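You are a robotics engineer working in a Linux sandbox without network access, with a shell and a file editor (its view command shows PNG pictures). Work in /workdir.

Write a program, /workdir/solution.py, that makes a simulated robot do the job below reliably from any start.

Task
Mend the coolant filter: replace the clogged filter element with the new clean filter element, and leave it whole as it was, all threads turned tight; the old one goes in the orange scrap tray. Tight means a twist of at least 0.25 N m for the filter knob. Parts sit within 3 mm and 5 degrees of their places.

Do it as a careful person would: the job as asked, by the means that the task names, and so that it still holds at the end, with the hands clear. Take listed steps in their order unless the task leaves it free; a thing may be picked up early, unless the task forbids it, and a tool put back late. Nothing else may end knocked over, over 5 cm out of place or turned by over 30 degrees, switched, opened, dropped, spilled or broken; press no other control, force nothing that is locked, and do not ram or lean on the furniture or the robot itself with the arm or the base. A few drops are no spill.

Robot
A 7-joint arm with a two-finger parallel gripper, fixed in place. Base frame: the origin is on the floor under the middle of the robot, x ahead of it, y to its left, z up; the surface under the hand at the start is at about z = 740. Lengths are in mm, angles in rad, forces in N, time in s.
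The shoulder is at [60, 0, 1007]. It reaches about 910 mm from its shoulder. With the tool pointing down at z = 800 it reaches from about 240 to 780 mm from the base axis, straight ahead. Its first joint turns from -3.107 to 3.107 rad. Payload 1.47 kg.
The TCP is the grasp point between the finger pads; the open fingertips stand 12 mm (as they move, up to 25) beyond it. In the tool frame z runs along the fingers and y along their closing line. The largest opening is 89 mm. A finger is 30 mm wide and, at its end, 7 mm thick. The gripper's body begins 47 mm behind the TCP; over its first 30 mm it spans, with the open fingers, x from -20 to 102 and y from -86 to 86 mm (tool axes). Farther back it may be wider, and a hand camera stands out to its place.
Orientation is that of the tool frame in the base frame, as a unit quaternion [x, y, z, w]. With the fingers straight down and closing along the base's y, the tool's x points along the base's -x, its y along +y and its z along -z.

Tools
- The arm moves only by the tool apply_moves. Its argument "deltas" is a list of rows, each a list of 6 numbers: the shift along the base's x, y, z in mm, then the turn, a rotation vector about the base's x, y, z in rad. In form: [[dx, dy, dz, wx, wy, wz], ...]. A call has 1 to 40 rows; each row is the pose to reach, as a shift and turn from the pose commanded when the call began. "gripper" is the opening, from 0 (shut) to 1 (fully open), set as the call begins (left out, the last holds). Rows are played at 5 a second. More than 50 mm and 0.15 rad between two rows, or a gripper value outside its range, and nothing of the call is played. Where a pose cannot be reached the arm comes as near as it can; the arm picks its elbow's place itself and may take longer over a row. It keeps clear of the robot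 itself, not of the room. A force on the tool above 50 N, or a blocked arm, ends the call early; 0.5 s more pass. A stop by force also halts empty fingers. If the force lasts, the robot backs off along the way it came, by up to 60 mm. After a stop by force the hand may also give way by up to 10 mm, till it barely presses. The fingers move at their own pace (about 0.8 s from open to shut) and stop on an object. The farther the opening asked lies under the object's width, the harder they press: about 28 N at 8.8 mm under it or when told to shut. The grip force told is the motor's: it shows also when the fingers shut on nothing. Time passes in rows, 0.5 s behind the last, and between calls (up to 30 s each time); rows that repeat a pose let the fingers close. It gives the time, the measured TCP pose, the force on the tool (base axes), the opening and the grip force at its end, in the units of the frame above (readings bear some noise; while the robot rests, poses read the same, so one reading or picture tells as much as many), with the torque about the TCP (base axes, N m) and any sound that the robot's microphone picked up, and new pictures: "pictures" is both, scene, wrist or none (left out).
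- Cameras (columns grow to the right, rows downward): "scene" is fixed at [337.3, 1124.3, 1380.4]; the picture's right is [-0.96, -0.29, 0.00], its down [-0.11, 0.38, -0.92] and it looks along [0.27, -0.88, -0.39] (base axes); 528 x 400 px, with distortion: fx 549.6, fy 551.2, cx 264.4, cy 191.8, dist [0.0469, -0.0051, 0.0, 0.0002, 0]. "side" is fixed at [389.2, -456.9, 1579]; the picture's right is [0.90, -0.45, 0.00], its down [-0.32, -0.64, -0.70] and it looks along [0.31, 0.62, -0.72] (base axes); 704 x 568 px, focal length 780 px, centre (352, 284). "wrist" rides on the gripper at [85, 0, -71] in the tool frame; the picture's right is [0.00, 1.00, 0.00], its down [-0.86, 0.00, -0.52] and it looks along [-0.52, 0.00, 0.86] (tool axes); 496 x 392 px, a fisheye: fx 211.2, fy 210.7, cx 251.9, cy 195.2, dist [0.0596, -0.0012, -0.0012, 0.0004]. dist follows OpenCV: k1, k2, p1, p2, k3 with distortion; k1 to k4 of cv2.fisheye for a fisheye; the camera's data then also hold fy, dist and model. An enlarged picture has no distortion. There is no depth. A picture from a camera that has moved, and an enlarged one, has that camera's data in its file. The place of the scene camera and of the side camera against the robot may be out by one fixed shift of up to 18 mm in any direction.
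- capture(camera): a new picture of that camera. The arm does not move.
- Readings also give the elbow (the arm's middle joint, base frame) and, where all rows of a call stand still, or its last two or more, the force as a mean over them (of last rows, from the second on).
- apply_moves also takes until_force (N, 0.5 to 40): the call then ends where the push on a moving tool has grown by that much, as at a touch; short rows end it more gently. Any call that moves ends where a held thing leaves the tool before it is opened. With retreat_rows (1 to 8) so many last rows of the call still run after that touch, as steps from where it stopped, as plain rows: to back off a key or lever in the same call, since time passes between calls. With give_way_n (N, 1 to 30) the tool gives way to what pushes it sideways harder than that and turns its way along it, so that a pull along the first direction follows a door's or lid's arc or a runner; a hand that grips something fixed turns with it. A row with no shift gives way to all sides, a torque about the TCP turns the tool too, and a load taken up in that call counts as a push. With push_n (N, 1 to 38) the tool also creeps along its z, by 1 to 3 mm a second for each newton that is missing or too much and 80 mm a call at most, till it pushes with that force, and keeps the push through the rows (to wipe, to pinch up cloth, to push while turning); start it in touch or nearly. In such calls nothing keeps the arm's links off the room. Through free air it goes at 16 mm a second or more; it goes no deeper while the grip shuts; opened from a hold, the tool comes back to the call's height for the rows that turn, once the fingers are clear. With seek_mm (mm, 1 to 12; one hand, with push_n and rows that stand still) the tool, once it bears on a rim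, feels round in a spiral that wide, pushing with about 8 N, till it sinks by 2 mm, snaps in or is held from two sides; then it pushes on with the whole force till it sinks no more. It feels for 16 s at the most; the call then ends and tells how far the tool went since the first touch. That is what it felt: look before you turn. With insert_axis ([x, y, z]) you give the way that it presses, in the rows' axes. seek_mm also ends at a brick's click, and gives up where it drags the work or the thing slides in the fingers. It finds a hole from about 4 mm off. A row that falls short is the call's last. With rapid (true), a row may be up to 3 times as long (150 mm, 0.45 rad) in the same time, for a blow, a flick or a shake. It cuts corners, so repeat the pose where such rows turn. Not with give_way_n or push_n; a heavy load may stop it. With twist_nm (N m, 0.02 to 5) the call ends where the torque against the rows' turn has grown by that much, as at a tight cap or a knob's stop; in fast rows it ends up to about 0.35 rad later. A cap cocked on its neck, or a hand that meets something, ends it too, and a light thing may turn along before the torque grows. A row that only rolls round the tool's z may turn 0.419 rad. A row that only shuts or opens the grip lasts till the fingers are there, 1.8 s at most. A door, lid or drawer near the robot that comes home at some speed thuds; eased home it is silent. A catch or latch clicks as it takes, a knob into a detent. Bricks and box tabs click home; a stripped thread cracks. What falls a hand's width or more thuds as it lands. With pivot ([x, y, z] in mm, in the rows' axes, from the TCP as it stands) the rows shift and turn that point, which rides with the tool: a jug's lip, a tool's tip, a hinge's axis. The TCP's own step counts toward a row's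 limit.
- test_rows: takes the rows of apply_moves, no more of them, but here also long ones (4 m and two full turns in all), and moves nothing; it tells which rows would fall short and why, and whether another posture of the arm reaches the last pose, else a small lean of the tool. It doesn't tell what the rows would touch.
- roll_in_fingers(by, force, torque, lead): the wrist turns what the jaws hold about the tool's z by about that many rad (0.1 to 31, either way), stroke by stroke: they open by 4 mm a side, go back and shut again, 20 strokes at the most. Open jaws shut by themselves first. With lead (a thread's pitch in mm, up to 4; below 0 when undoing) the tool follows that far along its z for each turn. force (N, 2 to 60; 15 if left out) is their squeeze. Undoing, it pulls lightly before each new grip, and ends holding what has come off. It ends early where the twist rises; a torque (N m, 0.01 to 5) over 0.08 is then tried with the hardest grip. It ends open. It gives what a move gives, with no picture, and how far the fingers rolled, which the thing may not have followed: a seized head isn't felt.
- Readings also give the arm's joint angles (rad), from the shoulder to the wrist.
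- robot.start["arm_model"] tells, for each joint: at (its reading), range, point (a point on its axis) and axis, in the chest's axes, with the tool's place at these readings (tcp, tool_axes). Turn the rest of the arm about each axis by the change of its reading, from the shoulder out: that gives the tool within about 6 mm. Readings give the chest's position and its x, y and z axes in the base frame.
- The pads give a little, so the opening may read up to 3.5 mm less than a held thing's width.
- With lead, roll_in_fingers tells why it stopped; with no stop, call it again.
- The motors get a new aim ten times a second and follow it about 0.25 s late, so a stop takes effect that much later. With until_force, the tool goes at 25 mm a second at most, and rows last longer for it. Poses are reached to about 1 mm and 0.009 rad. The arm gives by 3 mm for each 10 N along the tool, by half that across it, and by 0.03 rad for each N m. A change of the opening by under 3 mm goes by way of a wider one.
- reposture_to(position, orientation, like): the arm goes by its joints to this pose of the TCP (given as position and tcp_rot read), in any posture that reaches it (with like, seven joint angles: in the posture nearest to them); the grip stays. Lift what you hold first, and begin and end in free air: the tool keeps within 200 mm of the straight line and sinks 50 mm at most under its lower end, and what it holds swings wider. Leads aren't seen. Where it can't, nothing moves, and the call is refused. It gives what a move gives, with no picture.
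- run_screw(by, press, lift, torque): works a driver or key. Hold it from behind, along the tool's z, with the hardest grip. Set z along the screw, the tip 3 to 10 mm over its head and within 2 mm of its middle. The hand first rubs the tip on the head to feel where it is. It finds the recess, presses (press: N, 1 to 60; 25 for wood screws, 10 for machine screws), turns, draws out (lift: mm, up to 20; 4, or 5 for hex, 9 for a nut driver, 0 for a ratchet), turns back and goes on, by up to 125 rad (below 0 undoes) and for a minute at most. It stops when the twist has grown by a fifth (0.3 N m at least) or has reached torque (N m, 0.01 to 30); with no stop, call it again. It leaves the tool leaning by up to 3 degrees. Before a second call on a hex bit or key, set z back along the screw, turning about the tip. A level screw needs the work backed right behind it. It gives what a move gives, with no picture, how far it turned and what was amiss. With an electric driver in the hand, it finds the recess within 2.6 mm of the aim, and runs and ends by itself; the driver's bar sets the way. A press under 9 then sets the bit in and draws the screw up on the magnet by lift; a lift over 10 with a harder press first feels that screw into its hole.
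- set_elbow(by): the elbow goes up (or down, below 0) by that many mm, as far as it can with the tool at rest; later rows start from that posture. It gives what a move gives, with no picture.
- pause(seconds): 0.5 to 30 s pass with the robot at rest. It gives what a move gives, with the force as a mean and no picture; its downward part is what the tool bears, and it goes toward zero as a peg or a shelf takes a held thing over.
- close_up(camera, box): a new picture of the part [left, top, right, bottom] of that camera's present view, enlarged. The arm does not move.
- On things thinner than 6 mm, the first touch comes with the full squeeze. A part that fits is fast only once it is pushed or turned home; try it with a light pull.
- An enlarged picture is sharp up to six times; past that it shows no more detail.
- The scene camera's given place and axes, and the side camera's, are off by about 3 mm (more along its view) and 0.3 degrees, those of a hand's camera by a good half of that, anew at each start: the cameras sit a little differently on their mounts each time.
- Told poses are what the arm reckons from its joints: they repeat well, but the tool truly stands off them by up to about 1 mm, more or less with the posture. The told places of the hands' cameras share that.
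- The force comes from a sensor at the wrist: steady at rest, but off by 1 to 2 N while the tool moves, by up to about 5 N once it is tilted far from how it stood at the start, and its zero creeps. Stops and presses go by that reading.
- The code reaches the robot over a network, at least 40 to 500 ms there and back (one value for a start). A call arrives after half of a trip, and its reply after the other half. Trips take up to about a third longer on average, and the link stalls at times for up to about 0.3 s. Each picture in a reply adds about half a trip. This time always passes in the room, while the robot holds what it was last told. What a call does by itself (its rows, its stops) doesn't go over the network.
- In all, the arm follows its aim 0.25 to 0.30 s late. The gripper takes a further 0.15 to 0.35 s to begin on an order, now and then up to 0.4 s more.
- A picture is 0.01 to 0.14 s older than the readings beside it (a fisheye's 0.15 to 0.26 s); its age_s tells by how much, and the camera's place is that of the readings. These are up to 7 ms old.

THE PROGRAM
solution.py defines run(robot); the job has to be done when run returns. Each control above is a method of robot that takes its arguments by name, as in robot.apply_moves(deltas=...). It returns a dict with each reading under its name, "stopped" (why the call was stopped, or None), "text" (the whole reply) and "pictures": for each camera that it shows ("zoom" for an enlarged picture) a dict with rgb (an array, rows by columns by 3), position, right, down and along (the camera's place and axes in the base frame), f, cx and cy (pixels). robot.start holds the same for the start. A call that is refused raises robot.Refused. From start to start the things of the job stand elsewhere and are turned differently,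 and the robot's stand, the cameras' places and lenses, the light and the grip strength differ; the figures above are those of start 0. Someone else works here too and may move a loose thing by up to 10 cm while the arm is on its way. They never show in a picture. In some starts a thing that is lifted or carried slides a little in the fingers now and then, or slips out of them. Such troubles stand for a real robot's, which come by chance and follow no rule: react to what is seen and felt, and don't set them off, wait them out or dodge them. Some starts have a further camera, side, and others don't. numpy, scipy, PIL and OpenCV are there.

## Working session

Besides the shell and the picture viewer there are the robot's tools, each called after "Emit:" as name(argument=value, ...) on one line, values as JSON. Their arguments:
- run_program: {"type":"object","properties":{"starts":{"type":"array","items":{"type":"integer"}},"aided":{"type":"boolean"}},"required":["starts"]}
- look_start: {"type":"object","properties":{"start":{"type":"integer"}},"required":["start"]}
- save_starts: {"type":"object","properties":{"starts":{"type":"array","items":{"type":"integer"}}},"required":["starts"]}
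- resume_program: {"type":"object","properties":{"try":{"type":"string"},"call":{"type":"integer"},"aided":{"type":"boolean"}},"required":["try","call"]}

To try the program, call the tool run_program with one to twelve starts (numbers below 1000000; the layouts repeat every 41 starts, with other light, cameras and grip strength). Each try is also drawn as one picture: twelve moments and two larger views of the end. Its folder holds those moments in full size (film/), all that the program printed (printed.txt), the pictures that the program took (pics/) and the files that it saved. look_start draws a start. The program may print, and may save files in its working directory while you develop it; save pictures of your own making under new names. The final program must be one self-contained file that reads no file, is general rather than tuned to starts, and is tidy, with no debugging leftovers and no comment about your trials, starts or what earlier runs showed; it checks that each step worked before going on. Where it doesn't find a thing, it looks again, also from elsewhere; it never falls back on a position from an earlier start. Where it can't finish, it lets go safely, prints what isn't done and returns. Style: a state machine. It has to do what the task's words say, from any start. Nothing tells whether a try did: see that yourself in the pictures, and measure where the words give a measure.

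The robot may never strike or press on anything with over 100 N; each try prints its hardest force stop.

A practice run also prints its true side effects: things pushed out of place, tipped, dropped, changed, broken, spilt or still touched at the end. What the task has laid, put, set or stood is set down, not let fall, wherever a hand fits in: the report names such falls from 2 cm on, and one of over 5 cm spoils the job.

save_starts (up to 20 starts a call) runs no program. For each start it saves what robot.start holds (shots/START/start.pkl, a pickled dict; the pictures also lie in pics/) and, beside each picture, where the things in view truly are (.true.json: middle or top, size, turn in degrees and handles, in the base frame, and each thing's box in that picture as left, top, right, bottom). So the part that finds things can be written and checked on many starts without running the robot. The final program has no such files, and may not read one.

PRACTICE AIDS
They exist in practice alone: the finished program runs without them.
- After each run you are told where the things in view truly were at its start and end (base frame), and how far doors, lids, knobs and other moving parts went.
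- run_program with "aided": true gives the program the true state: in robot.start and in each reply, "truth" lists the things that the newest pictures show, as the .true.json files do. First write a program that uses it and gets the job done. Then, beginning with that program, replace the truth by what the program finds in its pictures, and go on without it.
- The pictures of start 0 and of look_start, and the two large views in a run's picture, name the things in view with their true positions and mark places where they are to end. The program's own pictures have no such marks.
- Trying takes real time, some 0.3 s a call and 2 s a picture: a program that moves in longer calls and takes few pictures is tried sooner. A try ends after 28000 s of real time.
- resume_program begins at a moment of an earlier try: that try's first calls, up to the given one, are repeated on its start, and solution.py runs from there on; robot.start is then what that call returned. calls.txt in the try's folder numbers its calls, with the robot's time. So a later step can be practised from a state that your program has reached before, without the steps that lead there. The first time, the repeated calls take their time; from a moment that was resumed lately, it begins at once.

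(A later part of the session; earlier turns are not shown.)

```bash
cd /workdir && cat src/c_vision.py
```

```text
# -------------------------------------------------------------------- vision

Fit = namedtuple("Fit", "pose support colour")


def finger_reach(width):
    """How far the fingertips stand beyond the TCP at this opening."""
    return np.interp(width, [0, 20, 37, 56, 70, 89], [25, 25, 24, 21.5, 18.5, 12])


class View:
    """A picture with its camera (axes: right, down, along) and the hand that shows in it."""

    def __init__(self, picture, camera, tool, width, bench_colour=None):
        self.rgb = np.asarray(picture["rgb"], np.float32)
        self.size = np.array(self.rgb.shape[1::-1])
        self.focal = np.array([picture["f"], picture.get("fy", picture["f"])])
        self.centre = np.array([picture["cx"], picture["cy"]]) - 0.5
        self.fisheye = picture["dist"] if picture.get("model") == "fisheye" else None
        self.camera, self.tool, self.width = camera, tool, width
        self.bench_colour = bench_colour

    def project(self, points):
        local = self.camera.local(points)
        if self.fisheye is None:
            return local[..., :2] / np.maximum(local[..., 2:], 1.0) * self.focal + self.centre
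        off_axis = np.arctan2(np.hypot(local[..., :1], local[..., 1:2]), local[..., 2:])
        bent = off_axis * np.polyval([*self.fisheye[::-1], 1.0], off_axis ** 2)
        return unit(local[..., :2]) * bent * self.focal + self.centre

    def scale_at(self, point):
        """Pixels to a millimetre."""
        return self.focal[0] / np.linalg.norm(point - self.camera.p)

    def shows(self, points):
        """Which points are in the picture and not behind the hand."""
        pixels = self.project(points)
        shown = ((pixels > 3) & (pixels < self.size - 4)).all(-1)
        shown &= unit(self.camera.local(points))[..., 2] > 0.45
        eye = self.tool.local(self.camera.p)
        ray = self.tool.local(points) - eye + 1e-9
        gap, tip = self.width / 2, finger_reach(self.width)
        boxes = [((-16, gap + 0.3, tip - 46), (16, gap + 9, tip + 1)),
                 ((-13, gap + 2, -60), (13, gap + 15, tip - 6)),
                 ((-18, gap + 1, -90), (18, 95, tip - 36)),
                 ((-30, 0, -150), (27, 60, -45))]
        for (low, high), side in product(boxes, ([1, 1, 1], [1, -1, 1])):
            a, b = (np.multiply(low, side) - eye) / ray, (np.multiply(high, side) - eye) / ray
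            enter, leave = np.minimum(a, b).max(-1), np.maximum(a, b).min(-1)
            shown &= ~((enter < leave) & (enter < 1) & (leave > 0))
        return shown

    def sample(self, image, pixels):
        index = np.clip(np.rint(pixels).astype(int), 0, self.size - 1)
        return image[index[..., 1], index[..., 0]]

    @cached_property
    def tones(self):
        """The picture, smoothed and with its dark parts spread out."""
        return np.log(cv2.GaussianBlur(self.rgb, (0, 0), 0.8) + 40.0)

    @cached_property
    def colours(self):
        """Warmth (red over blue) and lightness as logarithms; both are zero on the bench."""
        ratio = np.log((cv2.GaussianBlur(self.rgb, (0, 0), 1.0) + 4.0) / (self.bench_colour + 4.0))
        return ratio[..., 0] - ratio[..., 2], ratio.mean(-1)

    def edge_maps(self, slack):
        """For eight directions: how clearly an edge runs across it within slack pixels."""
        tones = cv2.GaussianBlur(self.tones, (0, 0), 0.8)
        dx, dy = (cv2.Sobel(tones, cv2.CV_32F, *order, scale=1 / 8) for order in ((1, 0), (0, 1)))
        xx, yy, xy = (dx * dx).sum(-1), (dy * dy).sum(-1), (dx * dy).sum(-1)
        direction = 0.5 * np.arctan2(2 * xy, xx - yy)
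        strength = np.sqrt(xx + yy)
        strength /= 0.012 + cv2.dilate(strength, np.ones((5, 5), np.uint8))
        window = cv2.getStructuringElement(cv2.MORPH_ELLIPSE, (2 * int(slack) + 1,) * 2)
        maps = [strength * np.cos(direction - k * np.pi / 8) ** 16 for k in range(8)]
        return np.array([cv2.GaussianBlur(cv2.dilate(m, window), (0, 0), 0.3 + slack / 2) for m in maps])

    def lines(self, shape, pose):
        """The shape's visible lines: own points, their pixels, and normals in the picture."""
        points, tangents = shape.lines(pose.local(self.camera.p))
        shown = self.shows(pose.apply(points))
        points, tangents = points[shown], tangents[shown]
        pixels = self.project(pose.apply(points))
        along = unit(self.project(pose.apply(points + 0.1 * tangents)) - pixels)
        return points, pixels, along[:, ::-1] * [1, -1]

    def match(self, shape, pose, reach):
        """Pair the shape's lines with edges up to reach pixels away.

        Gives own points, the edges' pixels, the normals, and how clear each edge is (0 to 1).
        """
        points, pixels, normals = self.lines(shape, pose)
        if not len(points):
            return points, pixels, normals, np.zeros(0)
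        across = np.arange(-int(2 * reach) - 3, int(2 * reach) + 4) / 2
        spots = (pixels[:, None, None] + across[:, None, None] * normals[:, None, None]
                 + np.arange(-2, 3)[:, None] * (normals[:, ::-1] * [1, -1])[:, None, None])
        strips = cv2.remap(self.tones, spots.reshape(len(points), -1, 2).astype(np.float32), None,
                           cv2.INTER_LINEAR, borderMode=cv2.BORDER_REPLICATE)
        strips = strips.reshape(*spots.shape[:3], 3).mean(2)
        slope = np.linalg.norm(strips[:, 2:] - strips[:, :-2], axis=-1)
        before, middle, after = slope[:, :-2], slope[:, 1:-1], slope[:, 2:]
        peak = np.where((middle >= before) & (middle > after), middle, 0.0)
        best = np.argmax(np.sqrt(peak) * np.exp(-0.5 * (across[2:-2] / reach) ** 2), 1)
        before, middle, after, peak = (a[np.arange(len(best)), best] for a in (before, middle, after, peak))
        fraction = np.clip((after - before) / (2 * (2 * middle - before - after) + 1e-9), -1, 1)
        offset = across[2:-2][best] + fraction / 2
        return points, pixels + offset[:, None] * normals, normals, ramp(peak, 0.008, 0.035)


def refine(views, shape, guess, slack, axes=np.eye(3)):
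    """Draw a pose onto the edges; slack is its freedom in shift and turn along the given axes."""
    change = np.zeros(6)
    pose = guess
    for reach in (6, 4, 3, 2, 2, 1.5):
        matrix = np.diag(1 / np.square(slack))
        pull = -matrix @ change
        for view in views:
            points, found, normals, clarity = view.match(shape, pose, reach)
            placed = pose.apply(points)
            pixels = view.project(placed)
            miss = ((found - pixels) * normals).sum(1)
            motions = [*axes.T, *(np.cross(axis, placed - pose.p) for axis in axes.T)]
            slopes = np.array([((view.project(placed + 1e-3 * m) - pixels) * normals).sum(1) / 1e-3
                               for m in motions])
            weight = 0.3 * clarity / (1 + (miss / (0.4 * reach)) ** 2)
            matrix = matrix + (slopes * weight) @ slopes.T
            pull = pull + slopes @ (weight * miss)
        change += np.linalg.solve(matrix, pull)
        pose = Pose(guess.p + axes @ change[:3], turn(axes @ change[3:]) @ guess.R)
    return pose


def colour_probes(view, shape, pose):
    """Visible points on the shape and just beside its outline, with weights that compare them."""
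    inside = pose.apply(shape.surface(pose.local(view.camera.p)))
    angles = np.arange(24) * np.pi / 12
    across = turn(swing(Z, unit(view.camera.p - pose.p)))
    outward = np.cos(angles)[:, None] * across[:, 0] + np.sin(angles)[:, None] * across[:, 1]
    vertices = pose.apply(shape.vertices[::2])
    outside = vertices[np.argmax(unit(vertices - view.camera.p) @ outward.T, 0)] + 3.5 * outward
    inside, outside = inside[view.shows(inside)], outside[view.shows(outside)]
    weights = [np.full(len(points), sign / max(len(points), 8)) for points, sign in ((inside, 1), (outside, -0.6))]
    return np.concatenate([inside, outside]), np.concatenate(weights)


def colour_score(view, shape, looks, pose):
    probes, weights = colour_probes(view, shape, pose)
    return looks(*(view.sample(channel, view.project(probes)) for channel in view.colours)) @ weights


def other_element(view, part, pose):
    """Whether the part is one of the two elements, and it is the other one that shows at pose."""
    white, brown = (colour_score(view, part.shape, looks, pose) for looks in (looks_white, looks_brown))
    return part.shape is ELEMENT and (white > brown + 0.27) != (part.looks is looks_white)


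def assess(view, part, pose):
    """How well the edges and the colours of a picture bear out a pose."""
    every = view.project(pose.apply(part.shape.lines(pose.local(view.camera.p))[0]))

    def lengths(pixels):
        return 1 / np.exp(-np.square(cdist(pixels, every) / (1.3 * view.scale_at(pose.p)))).sum(1)

    _, pixels, _ = view.lines(part.shape, pose)
    _, found, _, clarity = view.match(part.shape, pose, 3)
    support = (clarity * ramp(np.linalg.norm(found - pixels, axis=1), 1.8, 0.8)) @ lengths(pixels)
    support /= max(lengths(pixels).sum(), 0.7 * lengths(every).sum())
    return Fit(pose, support, colour_score(view, part.shape, part.looks, pose))


def search(view, part, guesses, offsets, step, slack, axes=np.eye(3), keep=5):
    """Try each guess at each offset (step mm apart), refine the best few, and give the best fit."""
    edges = view.edge_maps(max(1.5, 0.55 * step * view.scale_at(guesses[0].p)))
    likeness = part.looks(*view.colours)
    ranked = []
    for guess in guesses:
        points, _, normals = view.lines(part.shape, guess)
        if len(points) < 25:
            continue
        chosen = np.linspace(0, len(points) - 1, 70).astype(int)
        direction = np.rint(heading_of(normals[chosen].T) * 8 / np.pi).astype(int) % 8
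        pixels = view.project(guess.apply(points[chosen]) + offsets[:, None])
        index = np.clip(np.rint(pixels).astype(int), 0, view.size - 1)
        probes, weights = colour_probes(view, part.shape, guess)
        score = edges[direction, index[..., 1], index[..., 0]].mean(1)
        score += 0.4 * view.sample(likeness, view.project(probes + offsets[:, None])) @ weights
        for _ in range(keep if len(guesses) < keep else 2):
            best = np.argmax(score)
            ranked.append((score[best], guess.shifted(offsets[best])))
            score[np.linalg.norm(offsets - offsets[best], axis=1) < 1.8 * step] = -1.0
    ranked.sort(key=lambda entry: -entry[0])
    fits = [assess(view, part, refine([view], part.shape, pose, slack, axes)) for _, pose in ranked[:keep]]
    return max(fits, key=merit, default=Fit(guesses[0], 0.0, 0.0))


def merit(fit):
    return fit.support + 0.4 * fit.colour


def convincing(fit):
    return fit.support > 0.55 and merit(fit) > 0.75


def certain(fit):
    return fit.support > 0.68 and convincing(fit)


def foot_evidence(view, part, pose):
    """Above 0 where a picture bears out which end of a round part is its foot: the mouth there is the wider one."""
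    if pose.local(view.camera.p)[2] > 0:
        return -foot_evidence(view, part, pose.upended())
    points, found, _, clarity = view.match(part.shape, pose, 2)
    clarity = clarity * ramp(np.linalg.norm(found - view.project(pose.apply(points)), axis=1), 2.0, 1.2)
    mouth = (points[:, 2] < 0) & (level_distance(points, 0 * Z) < part.shape.radius - 2)
    facing = unit(part.foot(pose) - view.camera.p) @ pose.axis
    weight = ramp(facing, 0.3, 0.6) * ramp(facing * view.scale_at(pose.p), 0.4, 1.5)
    return weight * (clarity[mouth] - 0.4).sum() / Shape.SIDES


def recognise(view, part, spot):
    """Fit a part that shows near spot, whichever way it stands, lies or leans."""
    eye, shape = view.camera.p, part.shape

    def in_sight(floor, R):
        return Pose(eye + (spot - eye) * (floor + shape.depth(R) - eye[2]) / (spot[2] - eye[2]), R)

    guesses = [in_sight(part.seat, R) for R in shape.spins(6)]
    guesses += [in_sight(BENCH_Z, R) for R in shape.resting_attitudes()]
    fit = search(view, part, guesses, grid([30, 30, 0], 2.5), 2.5, [6, 6, 6, 0.1, 0.1, 0.3], keep=8)
    if not certain(fit):
        guesses = [in_sight(floor, R) for floor in (BENCH_Z + 5, SEAT_Z + 50) for R in shape.leaning_attitudes()]
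        offsets = grid([21, 21, 0], 3.5) @ turn(swing(Z, eye - spot)).T
        fit = max(fit, search(view, part, guesses, offsets, 3.5, [30, 30, 30, 0.3, 0.3, 0.3], keep=10), key=merit)
    return fit


# ------------------------------------------------------------ the bench's map

CELL = 4.0
MAP_X, MAP_Y = np.meshgrid(np.arange(160.0, 1100.0, CELL), np.arange(-640.0, 760.0, CELL), indexing="ij")


def map_points(z):
    return np.stack([MAP_X, MAP_Y, np.full_like(MAP_X, z)], -1)


def map_value(layer, points):
    row = np.clip(np.rint((points[..., 0] - MAP_X[0, 0]) / CELL).astype(int), 0, layer.shape[0] - 1)
    column = np.clip(np.rint((points[..., 1] - MAP_Y[0, 0]) / CELL).astype(int), 0, layer.shape[1] - 1)
    return layer[row, column]


def from_above(view, z, load=None):
    """A picture laid on the level z: its colours, and which cells show past the hand and its load."""
    points = map_points(z)
    pixels = view.project(points)
    shown = view.shows(points)
    if load is not None:
        cover = np.zeros(view.rgb.shape[:2], np.uint8)
        cv2.fillConvexPoly(cover, cv2.convexHull(np.rint(view.project(load)).astype(np.int32)), 1)
        shown &= view.sample(cv2.dilate(cover, np.ones((9, 9), np.uint8)), pixels) == 0
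    return [view.sample(channel, pixels) for channel in view.colours], shown


def beyond_bench(view):
    """Cells that belong to something large which is not the bench: the leaflet, walls, the floor."""
    colours, shown = from_above(view, BENCH_Z)
    bench = ndimage.binary_opening(looks_like_bench(*colours) & shown, iterations=3)
    side = int(180 / CELL)
    other = np.pad(~bench, side, constant_values=True)
    return ndimage.maximum_filter(ndimage.minimum_filter(other, side), side)[side:-side, side:-side]


def likely_spots(view, part, bench, count=6):
    """Places where a blob of the part's colour and size shows, the likeliest first."""
    z = BENCH_Z + part.shape.height / 2
    points, eye = map_points(z), view.camera.p
    colours, shown = from_above(view, z)
    unlikely = map_value(beyond_bench(view), eye + (points - eye) * (BENCH_Z - eye[2]) / (z - eye[2]))
    unlikely |= level_distance(points, 0 * Z) > 930
    weight, size = shown * np.where(unlikely, 0.3, 1.0), part.shape.radius / CELL

    def standing_out(layer, surround):
        inner, outer = (ndimage.gaussian_filter(layer * weight, spread * size) for spread in (0.6, 2))
        return np.maximum(inner - surround * outer, 0)

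    blobs = standing_out(part.looks(*colours), 0.7) + standing_out(ndimage.grey_closing(looks_odd(*colours), 5), 1.8)
    peaks = (blobs == ndimage.maximum_filter(blobs, int(3 * size))) & (blobs > 0.1)
    spots, scores = points[peaks], blobs[peaks]
    if bench.head is not None:
        sight_lines = spots + np.arange(-15, 150, 5)[:, None, None] * unit(eye - spots)
        scores[bench.clearance(sight_lines).min(0) < 2] *= 0.4
    return spots[np.argsort(-scores)[:count]]


def fit_tray(view, load, least=0.4):
    """The pose of the tray's floor, or None if less than the least share of the tray shows."""
    layers = [from_above(view, z, load) for z in (TRAY_FLOOR_Z, TRAY_RIM_Z)]
    floor, rim = (np.where(ndimage.binary_fill_holes(looks_orange(*colours) > 0.5), 1, -1) * shown
                  for colours, shown in layers)
    evidence = np.where(floor * rim == 0, floor + rim, np.minimum(floor, rim))
    stencil = grid([100, 100, 0], CELL)
    side = round(np.sqrt(len(stencil)))
    best, tray = 0.0, None
    for yaw in np.radians(range(0, 180, 5)):
        inside = (np.abs((stencil @ turn(yaw * Z))[:, :2]) < TRAY_SIZE / 2).all(1).reshape(side, side)
        score, seen = (cv2.filter2D(np.float32(layer), -1, np.float32(inside / inside.sum()))
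                       for layer in (evidence, evidence != 0))
        score[score < np.maximum(least, 0.4 * seen)] = 0.0
        if score.max() > best:
            cell = np.unravel_index(score.argmax(), score.shape)
            best, tray = score.max(), Pose([MAP_X[cell], MAP_Y[cell], TRAY_FLOOR_Z], turn(yaw * Z))
    return tray


def port_heading(view, stud):
    """The heading of the line through the two red port caps of the filter's head."""
    points = map_points(BENCH_Z + 20)
    points = points[level_distance(points, stud) < 80]
    red, green, _ = view.sample(view.rgb, view.project(points)).T
    return np.angle(np.exp(2j * heading_of((points - stud).T))[red > 1.9 * green + 10].sum()) / 2


class Bench:
    """What stands where."""

    def __init__(self, parts):
        self.parts = parts
        self.head = None        # on the bench under the stud, with x along the ports
        self.tray = None
        self.margin = None      # map of the distance to the leaflet and to the bench's edges
        self.wall_y = None      # of the wall along the bench's right edge
        self.taken = []         # places where setting a part down has not worked

    def outline(self, view):
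        beyond = beyond_bench(view)
        self.margin = CELL * (ndimage.distance_transform_edt(~beyond) - ndimage.distance_transform_edt(beyond))
        self.wall_y = MAP_Y[~beyond].min()

    def clearance(self, points, part=None):
        """The distance from points to the nearest thing but the part.

        For a part on the floor of the tray or of the bench, the other side of the tray's wall counts as solid.
        """
        local = self.head.local(points)
        leaflet = map_value(self.margin, points) + 0.45 * local[..., 2]
        distances = [box_distance(local, [76, 50, 9]), box_distance(local, [46, 41, 42]),
                     box_distance(local, [70, 11, 32]), cylinder_distance(local, 7, STUD_TIP_Z - BENCH_Z),
                     np.where(points[..., 0] > self.head.p[0] + 60, leaflet, np.inf), points[..., 1] - self.wall_y]
        if self.tray is not None:
            wall = self.outside_tray(points)
            if part is not None and part.pose is not None and part.lowest(part.pose) < TRAY_FLOOR_Z + 8:
                wall = np.maximum(wall * np.sign(self.outside_tray(part.pose.p)), 0)
            distances.append(box_distance(np.stack([wall, local[..., 2]], -1), [3, TRAY_RIM_Z - BENCH_Z]))
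        distances += [other.distance(points) for other in self.parts if other is not part and other.pose is not None]
        return np.min(distances, 0)

    def outside_tray(self, points):
        return box_distance(self.tray.local(points)[..., :2], TRAY_SIZE / 2 - 2)

    def free_places(self, part, near, count=12):
        """Roomy places on the bare bench, those close to near first."""
        points = map_points(BENCH_Z + 20)[::5, ::5].reshape(-1, 3)
        radius = level_distance(points, 0 * Z)
        points = points[(radius > 440) & (radius < 710) & (map_value(self.margin, points) > 90)]
        room = self.clearance(points, part)
        if self.tray is not None:
            room = np.minimum(room, self.outside_tray(points))
        for place in self.taken:
            room = np.minimum(room, level_distance(points, place) - 20)
        cost = level_distance(points, near) + 8 * np.maximum(85 - room, 0)
        return points[np.argsort(cost)[:count]]

    def on_stud(self, part, within=8.0, lean=0.25):
        return (part.pose is not None and level_distance(part.pose.p, self.head.p) < within
                and angle_between(part.pose.axis, Z) < lean)

    def seated(self, part):
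        return self.on_stud(part, 2.8, np.radians(4)) and -4 < part.foot(part.pose)[2] - part.seat < 2.5

    def in_tray(self, part):
        return (part.pose is not None and part.lowest(part.pose) < TRAY_FLOOR_Z + 5
                and self.outside_tray(part.pose.p) < -13)
```

```bash
cd /workdir && cat src/d_arm.py src/f_job.py
```

```text
# ------------------------------------------------------------ arm and camera

FULL_OPENING = 89.0


def tool_axes(yaw, tilt=0.0):
    """Tool axes with a level closing line; tilt swings the fingers toward yaw, and the camera up."""
    return pointing_down(yaw) @ turn(tilt * Y)


def hand_balls(width):
    """Balls (x, y, z, radius in the tool frame) that cover the hand and its camera."""
    gap, tip = width / 2, finger_reach(width)
    half = [(x, gap + 4, tip - 4, 4.5) for x in (-11, 0, 11)]
    half += [(x, gap + 7, tip - back, 7.5) for x in (-8, 8) for back in (14, 28, 42)]
    half += [(0, gap + 16, tip - 58, 16), (0, gap + 28, -72, 16), (0, 25, -72, 27), (0, 15, -110, 36)]
    middle = [(0, 0, -72, 27), (0, 0, -160, 52), (0, 0, -225, 55), (-47, 0, -100, 26),
              (60, 0, -100, 14), (91, 0, -80, 21)]
    return np.concatenate([half, np.multiply(half, [1, -1, 1, 1]), middle])


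class Arm:
    """Moves the tool to poses in the base frame, and keeps track of the commanded one."""

    def __init__(self, robot):
        self.robot = robot
        model = robot.start["arm_model"]
        shoulder, elbow, wrist = np.array(model["point"])[[0, 3, 4]]
        self.shoulder = shoulder + robot.start["chest position"]
        self.stretch = np.linalg.norm(elbow - shoulder) + np.linalg.norm(wrist - elbow)
        self.wrist_in_tool = np.array(model["tool_axes"]) @ (wrist - model["tcp"])
        self.joint_limits = np.transpose(model["range"])
        self.take_over(robot.start)

    @property
    def width(self):
        return self.reading["width"]

    @property
    def measured(self):
        return Pose(self.reading["position"], Rotation.from_quat(self.reading["tcp_rot"]).as_matrix())

    def take_over(self, reading):
        """Go on from a reading after the robot has moved by itself."""
        self.reading = reading
        self.pose = self.measured
        self.rests = 1

    def azimuth(self, point):
        return heading_of(point - self.shoulder)

    def wrist(self, pose):
        inward = turn(swing(-Z, pose.axis)) @ unit(at_height(self.shoulder - pose.p, 0))
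        return pose.p + self.wrist_in_tool[2] * pose.axis + np.hypot(*self.wrist_in_tool[:2]) * inward

    def extension(self, pose):
        """How far the arm has to stretch for a pose, from 0 (folded) to 1 (straight)."""
        return np.linalg.norm(self.wrist(pose) - self.shoulder) / self.stretch

    def lean_and_roll(self, pose, near=0.0):
        """A pose's lean from straight down, and about where it puts the last joint."""
        lean = swing(-Z, pose.axis)
        roll = self.azimuth(pose.p) - heading_of(turn(-lean) @ pose.R[:, 0])
        return lean, near + wrap(roll - near)

    def path(self, target, speed):
        """Rows along a straight line, eased at both ends, that keep the last joint within its range."""
        lean0, roll0 = self.lean_and_roll(self.pose, self.reading["joint angles"][6])
        lean1, roll1 = self.lean_and_roll(target)
        yaw0, yaw1 = self.azimuth(self.pose.p) - roll0, self.azimuth(target.p) - roll1
        shift = target.p - self.pose.p
        rows = max(np.linalg.norm(shift) / (speed / 5), np.hypot(yaw1 - yaw0, np.linalg.norm(lean1 - lean0)) / 0.125)
        steps = [0.35, 0.65, *[1.0] * int(rows - 1), 0.65, 0.35] if rows > 1 else [1.0]
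        return [Pose(self.pose.p + s * shift,
                     turn(lean0 + s * (lean1 - lean0)) @ pointing_down(yaw0 + s * (yaw1 - yaw0)))
                for s in np.cumsum(steps) / np.sum(steps)]

    def play(self, poses, **options):
        """Play poses as rows, in as many calls as they need; False if they were cut short."""
        while poses:
            turns = [turn_vector(pose.R @ self.pose.R.T) for pose in poses[:40]]
            count = next((k for k, w in enumerate(turns) if np.linalg.norm(w) > 2.9), len(turns))
            played, poses = poses[:count], poses[count:]
            rows = [np.r_[pose.p - self.pose.p, w].tolist() for pose, w in zip(played, turns)]
            self.reading = self.robot.apply_moves(deltas=rows, **options)
            if self.reading["stopped"] and "until_force" in options:
                way = unit(played[-1].p - self.pose.p)
                nearest = min(played, key=lambda pose: np.linalg.norm(pose.p - self.measured.p))
                self.pose = nearest.shifted(way * (way @ (self.measured.p - nearest.p)))
            elif self.reading["stopped"] or "push_n" in options:
                self.take_over(self.reading)
            else:
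                self.pose = played[-1]
            if self.reading["stopped"]:
                return False
        return True

    def move(self, target, speed=200.0, width=None):
        """Move through free air."""
        options = {} if width is None else {"gripper": min(width / FULL_OPENING, 1.0)}
        if not self.play(self.path(target, speed) + [target], **options):
            raise Setback(f"a move was stopped: {self.reading['stopped']}")
        shift, twist = self.measured.p - target.p, turn_vector(self.measured.R @ target.R.T)
        if np.linalg.norm(shift) > 5 or np.linalg.norm(twist) > 0.06:
            self.take_over(self.reading)
            raise Setback("the arm fell short of a pose")
        self.rests += 1
        trust = max(1 / self.rests, 0.15)
        self.pose = Pose(target.p + trust * shift, turn(trust * twist) @ target.R)

    def feel(self, target, speed, force):
        """Move until the tool meets something; True if it did."""
        return not self.play(self.path(target, speed) + [target], until_force=force)

    def at_joint_limit(self):
        return np.abs(self.joint_limits - self.reading["joint angles"]).min() < 0.1

    def wound_up(self):
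        """Whether the shoulder or the forearm has turned out of the arm's plane, which costs reach and accuracy."""
        joints = self.reading["joint angles"]
        return abs(joints[0] - self.azimuth(self.wrist(self.pose))) > 0.7 or abs(joints[4]) > 1.4

    def unwind(self, pose):
        """Go to a pose that points down in free air, and there turn the arm into its plane if there is a way."""
        self.play(self.path(pose, 130.0))
        self.take_over(self.reading)
        like = [float(self.azimuth(pose.p)), 0.2, 0.0, 1.7, 0.0, 1.3, float(self.lean_and_roll(pose)[1])]
        with suppress(self.robot.Refused):
            self.take_over(self.robot.reposture_to(position=pose.p.tolist(), like=like,
                                                   orientation=Rotation.from_matrix(pose.R).as_quat().tolist()))

    def grip(self, width):
        self.play([self.pose] * 2, gripper=float(np.clip(width / FULL_OPENING, 0, 1)))

    def roll(self, by, torque):
        """Turn a threaded part stroke by stroke; gives the reason why it stopped."""
        self.take_over(self.robot.roll_in_fingers(by=by, force=20, torque=torque,
                                                  lead=float(np.sign(by)) * THREAD_PITCH))
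        return self.reading["stopped"] or ""


class HandCamera:
    """Takes pictures, and places them with the camera's true seat on the hand."""

    def __init__(self, robot, arm):
        self.robot, self.arm = robot, arm
        self.lens = robot.start["pictures"]["wrist"]
        tool = Pose(robot.start["position"], np.transpose(robot.start["arm_model"]["tool_axes"]))
        self.mount = tool.inverse() @ self.told_pose(self.lens)
        self.mount_error = np.zeros(3)
        self.bench_colour = None

    @staticmethod
    def told_pose(picture):
        return Pose(picture["position"], np.transpose([picture["right"], picture["down"], picture["along"]]))

    def view(self, picture, tool=None):
        if tool is None:
            told = self.told_pose(picture) @ self.mount.inverse()
            aim = self.arm.pose
            tool = Pose((told.p + aim.p) / 2, turn(turn_vector(told.R @ aim.R.T) / 2) @ aim.R)
        return View(picture, tool @ self.mount.shifted(self.mount_error), tool, self.arm.width, self.bench_colour)

    def wide(self):
        view = self.view(self.robot.capture(camera="wrist")["pictures"]["wrist"])
        if self.bench_colour is None:
            below = at_height(view.camera.p, BENCH_Z) + grid([120, 350, 0], 10)
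            self.bench_colour = np.median(view.sample(view.rgb, view.project(below[view.shows(below)])), 0)
            view.bench_colour = self.bench_colour
        return view

    def close_up(self, point, radius):
        """An enlarged picture of a ball round point."""
        whole = self.view(self.lens, self.arm.pose)
        half = np.clip(radius * whole.scale_at(point), 36, 110)
        middle = np.clip(whole.project(point), half, whole.size - half)
        box = np.rint(np.r_[middle - half, middle + half]).astype(int).tolist()
        return self.view(self.robot.close_up(camera="wrist", box=box)["pictures"]["zoom"])

    def looking_down_from(self, eye):
        """The tool pose that puts the camera at eye, looking straight down."""
        R = tool_axes(self.arm.azimuth(eye), angle_between(self.mount.axis, Z))
        return Pose(eye - R @ self.mount.p, R)



# ------------------------------------------------------------- state machine

class State(Enum):
    SURVEY = "find the filter, the clean element and the tray"
    MEASURE = "measure where the stud is"
    REMOVE_KNOB = "unscrew the knob and set it aside"
    REMOVE_BOWL = "lift off the bowl"
    SCRAP_ELEMENT = "put the clogged element in the scrap tray"
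    FIT_ELEMENT = "fit the clean element"
    FIT_BOWL = "put the bowl back"
    START_KNOB = "start the knob on its thread"
    SCREW_KNOB = "screw the knob down"
    TRY_KNOB = "make sure that the knob is tight"
    INSPECT = "look the work over"
    RECOVER = "get clear after a setback"
    GIVE_UP = "set down what is held"
    LET_GO = "let go and draw the hand back"
    DONE = "done"


STEPS = list(State)[:list(State).index(State.RECOVER)]
TRIES_PER_STEP = 12
SEARCHES_IN_VAIN = 3


class Job:
    """Each state is a method that checks its own result and returns the next state."""

    def __init__(self, robot):
        self.whole = Part("filter", BOWL_UNDER_KNOB, looks_blue)
        self.knob = Part("knob", KNOB, looks_black, SEAT_Z + BOWL.height, grip_depth=-3.0)
        self.bowl = Part("bowl", BOWL, looks_blue, ends_alike=True)
        self.clogged = Part("clogged element", ELEMENT, looks_brown)
        self.clean = Part("clean element", ELEMENT, looks_white, ends_alike=True)
        self.bench = Bench([self.knob, self.bowl, self.clogged, self.clean])
        self.arm = Arm(robot)
        self.camera = HandCamera(robot, self.arm)
        self.hand = Hand(self.arm, self.camera, self.bench)
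        self.step = State.SURVEY    # where the job goes on after a setback
        self.setbacks = Counter()
        self.vain_searches = 0
        self.knob_twist = None      # as measured on the finished filter

    def run(self):
        state = State.SURVEY
        while state is not State.DONE:
            if state in STEPS:
                self.step = state
            try:
                state = getattr(self, state.name.lower())()
            except Exception as trouble:
                print(f"Could not {state.value}: {trouble}")
                state = self.after_trouble(state, trouble)

    def after_trouble(self, state, trouble):
        if state is State.LET_GO:
            return State.DONE
        if state is State.GIVE_UP:
            return State.LET_GO
        self.setbacks[self.step] += 1
        self.vain_searches += isinstance(trouble, Lost)
        if self.vain_searches >= SEARCHES_IN_VAIN or self.setbacks[self.step] >= TRIES_PER_STEP:
            return State.GIVE_UP
        return State.RECOVER

    def go_back(self, step, reason):
        self.step = step
        raise Setback(reason)

    # ---- taking the filter apart

    def survey(self):
        view = self.hand.look_out(LOOKOUTS[0])
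        self.bench.outline(view)
        self.hand.find(self.whole)
        stud = at_height(self.whole.pose.p, BENCH_Z)
        self.bench.head = Pose(stud, turn(port_heading(view, stud) * Z))
        self.hand.find(self.clean)
        if self.bench.tray is None:
            self.hand.find_tray()
        return State.MEASURE

    def measure(self):
        """Look at the bowl from all round: that tells both its axis and how the camera sits on the hand."""
        top = self.knob.seat
        equations, sightings = [], []
        for roll in (2.4, 0.8, -0.8, -2.4, USUAL_ROLL):
            self.hand.travel(self.hand.over_stud(top + 70, roll), FULL_OPENING)
            if not self.hand.look_at(self.whole):
                self.go_back(State.SURVEY, "the filter is not where it seemed to be")
            equations.append(np.c_[X, Y, -self.arm.pose.R])
            sightings.append(self.whole.pose.apply(Z * BOWL.height / 2) - top * Z)
        solution = np.linalg.lstsq(np.vstack(equations), np.concatenate(sightings), rcond=None)[0]
        self.bench.head = Pose(at_height(solution, BENCH_Z), self.bench.head.R)
        self.camera.mount_error += solution[2:]
        for part in (self.knob, self.bowl, self.clogged):
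            part.pose = part.resting(self.bench.head.p, part.seat)
        return State.REMOVE_KNOB

    def remove_knob(self):
        self.unscrew_knob()
        self.clear_away(self.knob)
        return State.REMOVE_BOWL

    def remove_bowl(self):
        self.clear_away(self.bowl)
        return State.SCRAP_ELEMENT

    def scrap_element(self):
        hand, part = self.hand, self.clogged
        if hand.held is None:
            hand.take(part, any_way_up=True)
        hand.set_in_tray()
        if not self.bench.in_tray(part):
            raise Setback("the clogged element is not in the tray")
        return State.FIT_ELEMENT if self.knob_twist is None else State.INSPECT

    # ---- putting it together

    def fit_element(self):
        self.fit(self.clean, [STUD_TIP_Z, STUD_TIP_Z - 30, SEAT_Z])
        return State.FIT_BOWL

    def fit_bowl(self):
        self.fit(self.bowl, [SEAT_Z + ELEMENT.height, SEAT_Z + 13, SEAT_Z + 6, SEAT_Z])
        return State.START_KNOB

    def start_knob(self):
        """Set the knob on the stud, give it most of a turn under a light push, and try it with a pull."""
        hand = self.hand
        self.unscrew_knob()
        self.hold_squarely(self.knob)
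        hand.thread_on([STUD_TIP_Z - 2], roll=-2.5)
        self.arm.play([self.arm.pose] * 3, push_n=5)
        for _ in range(2):
            if not self.arm.play(hand.turned(2.5, 20), push_n=5, twist_nm=0.2):
                raise Setback("the knob binds on the stud")
        if not hand.tug():
            raise Setback("the knob's thread has not caught")
        hand.release()
        return State.SCREW_KNOB

    def screw_knob(self):
        stopped = False
        for _ in range(8):
            self.hand.locate(self.knob)
            if stopped and self.bench.seated(self.knob):
                return State.TRY_KNOB
            if stopped or not self.bench.on_stud(self.knob):
                break
            nearly_down = self.bench.seated(self.knob)
            stopped = bool(self.spin_knob(31, TIGHTENING_TORQUE)) or nearly_down
        self.go_back(State.START_KNOB, "the knob does not run down to the bowl")

    def try_knob(self):
        """Turn on in small steps, and read the twist that the knob bears at rest."""
        hand, arm = self.hand, self.arm
        hand.locate(self.knob)
        self.straddle_knob()
        unloaded = arm.reading["moment"][2]
        hand.close_on(self.knob)
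        arm.play([arm.measured] * 2)
        hand.look_in_hand()
        twists = [0.0]
        while len(twists) < 32 and twists[-1] < TIGHTENING_TORQUE:
            arm.play(hand.turned(0.025, 1) * 3)
            twists.append(arm.reading["moment"][2] - unloaded)
        hand.release()
        if max(twists) < TIGHT_TORQUE or not self.bench.seated(self.knob):
            self.go_back(State.SCREW_KNOB, "the knob still turns")
        self.knob_twist = max(twists)
        return State.INSPECT

    def inspect(self):
        self.hand.find(self.clogged)
        if not self.bench.in_tray(self.clogged):
            self.go_back(State.SCRAP_ELEMENT, "the clogged element is no longer in the tray")
        print(f"Done: the element is changed, the old one is in the tray, the knob bears {self.knob_twist:.2f} N m.")
        return State.DONE

    # ---- when a step fails

    def recover(self):
        self.arm.play([self.arm.pose] * 3)
        self.hand.notice_slip()
        if self.hand.held is None:
            self.hand.withdraw()
        else:
            self.hand.lift()
        if self.arm.at_joint_limit():
            self.hand.unwind(self.arm.pose)
        return self.step

    def give_up(self):
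        print("Not done: " + "; ".join(step.value for step in STEPS[STEPS.index(self.step):]))
        if self.hand.held is not None:
            self.hand.set_aside()
        return State.LET_GO

    def let_go(self):
        if self.hand.held is not None:
            self.hand.let_go()
        self.hand.withdraw()
        return State.DONE

    # ---- shared by several states

    def straddle_knob(self):
        """Bring the open fingers round the knob, with the tool on the stud's axis."""
        z = self.knob.pose.p[2] + KNOB.height / 2 - self.knob.grip_depth
        self.hand.move(self.hand.over_stud(z + 30))
        if self.hand.feel(self.hand.over_stud(z), 25, 6):
            raise Setback("the fingers do not get round the knob")

    def spin_knob(self, by, torque):
        """Run the knob along its thread for a while; gives the reason if it stopped early."""
        self.straddle_knob()
        grip = self.arm.pose.inverse() @ self.knob.pose
        reason = self.arm.roll(by, torque)
        self.knob.pose = self.arm.pose @ grip
        return reason

    def unscrew_knob(self):
        """If the knob is on the stud, turn it off and lift it."""
        hand, knob = self.hand, self.knob
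        for _ in range(8):
            if hand.held is None and (knob.pose is None or self.bench.on_stud(knob)):
                hand.locate(knob)
            if not self.bench.on_stud(knob):
                return
            if "come off" in self.spin_knob(-31, LOOSENING_TORQUE):
                hand.close_on(knob)
                hand.lift()
        raise Setback("the knob does not come off")

    def clear_away(self, part):
        """See to it that a part is on the bench, well away from the filter."""
        hand = self.hand
        for _ in range(3):
            if hand.held is None:
                if part.pose is None:
                    hand.find(part)
                if level_distance(part.pose.p, self.bench.head.p) > 75:
                    return
                hand.take(part)
            hand.set_aside()
        raise Setback(f"the {part.name} is still at the filter")

    def hold_squarely(self, part):
        """Take a part, and set it down for a new grip until it hangs straight in the fingers."""
        hand = self.hand
        for _ in range(6):
            if hand.held is None:
                hand.take(part)
            if hand.holds_squarely():
                return
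            hand.set_aside()
        raise Setback(f"cannot get a straight grip on the {part.name}")

    def fit(self, part, narrows):
        hand = self.hand
        if hand.held is None and (part.pose is None or self.bench.on_stud(part)):
            hand.locate(part)
            if self.bench.seated(part):
                return
        self.hold_squarely(part)
        hand.thread_on(narrows)
        hand.release()
        if not self.bench.seated(part):
            raise Setback(f"the {part.name} is not on its seat")


def run(robot):
    Job(robot).run()
```

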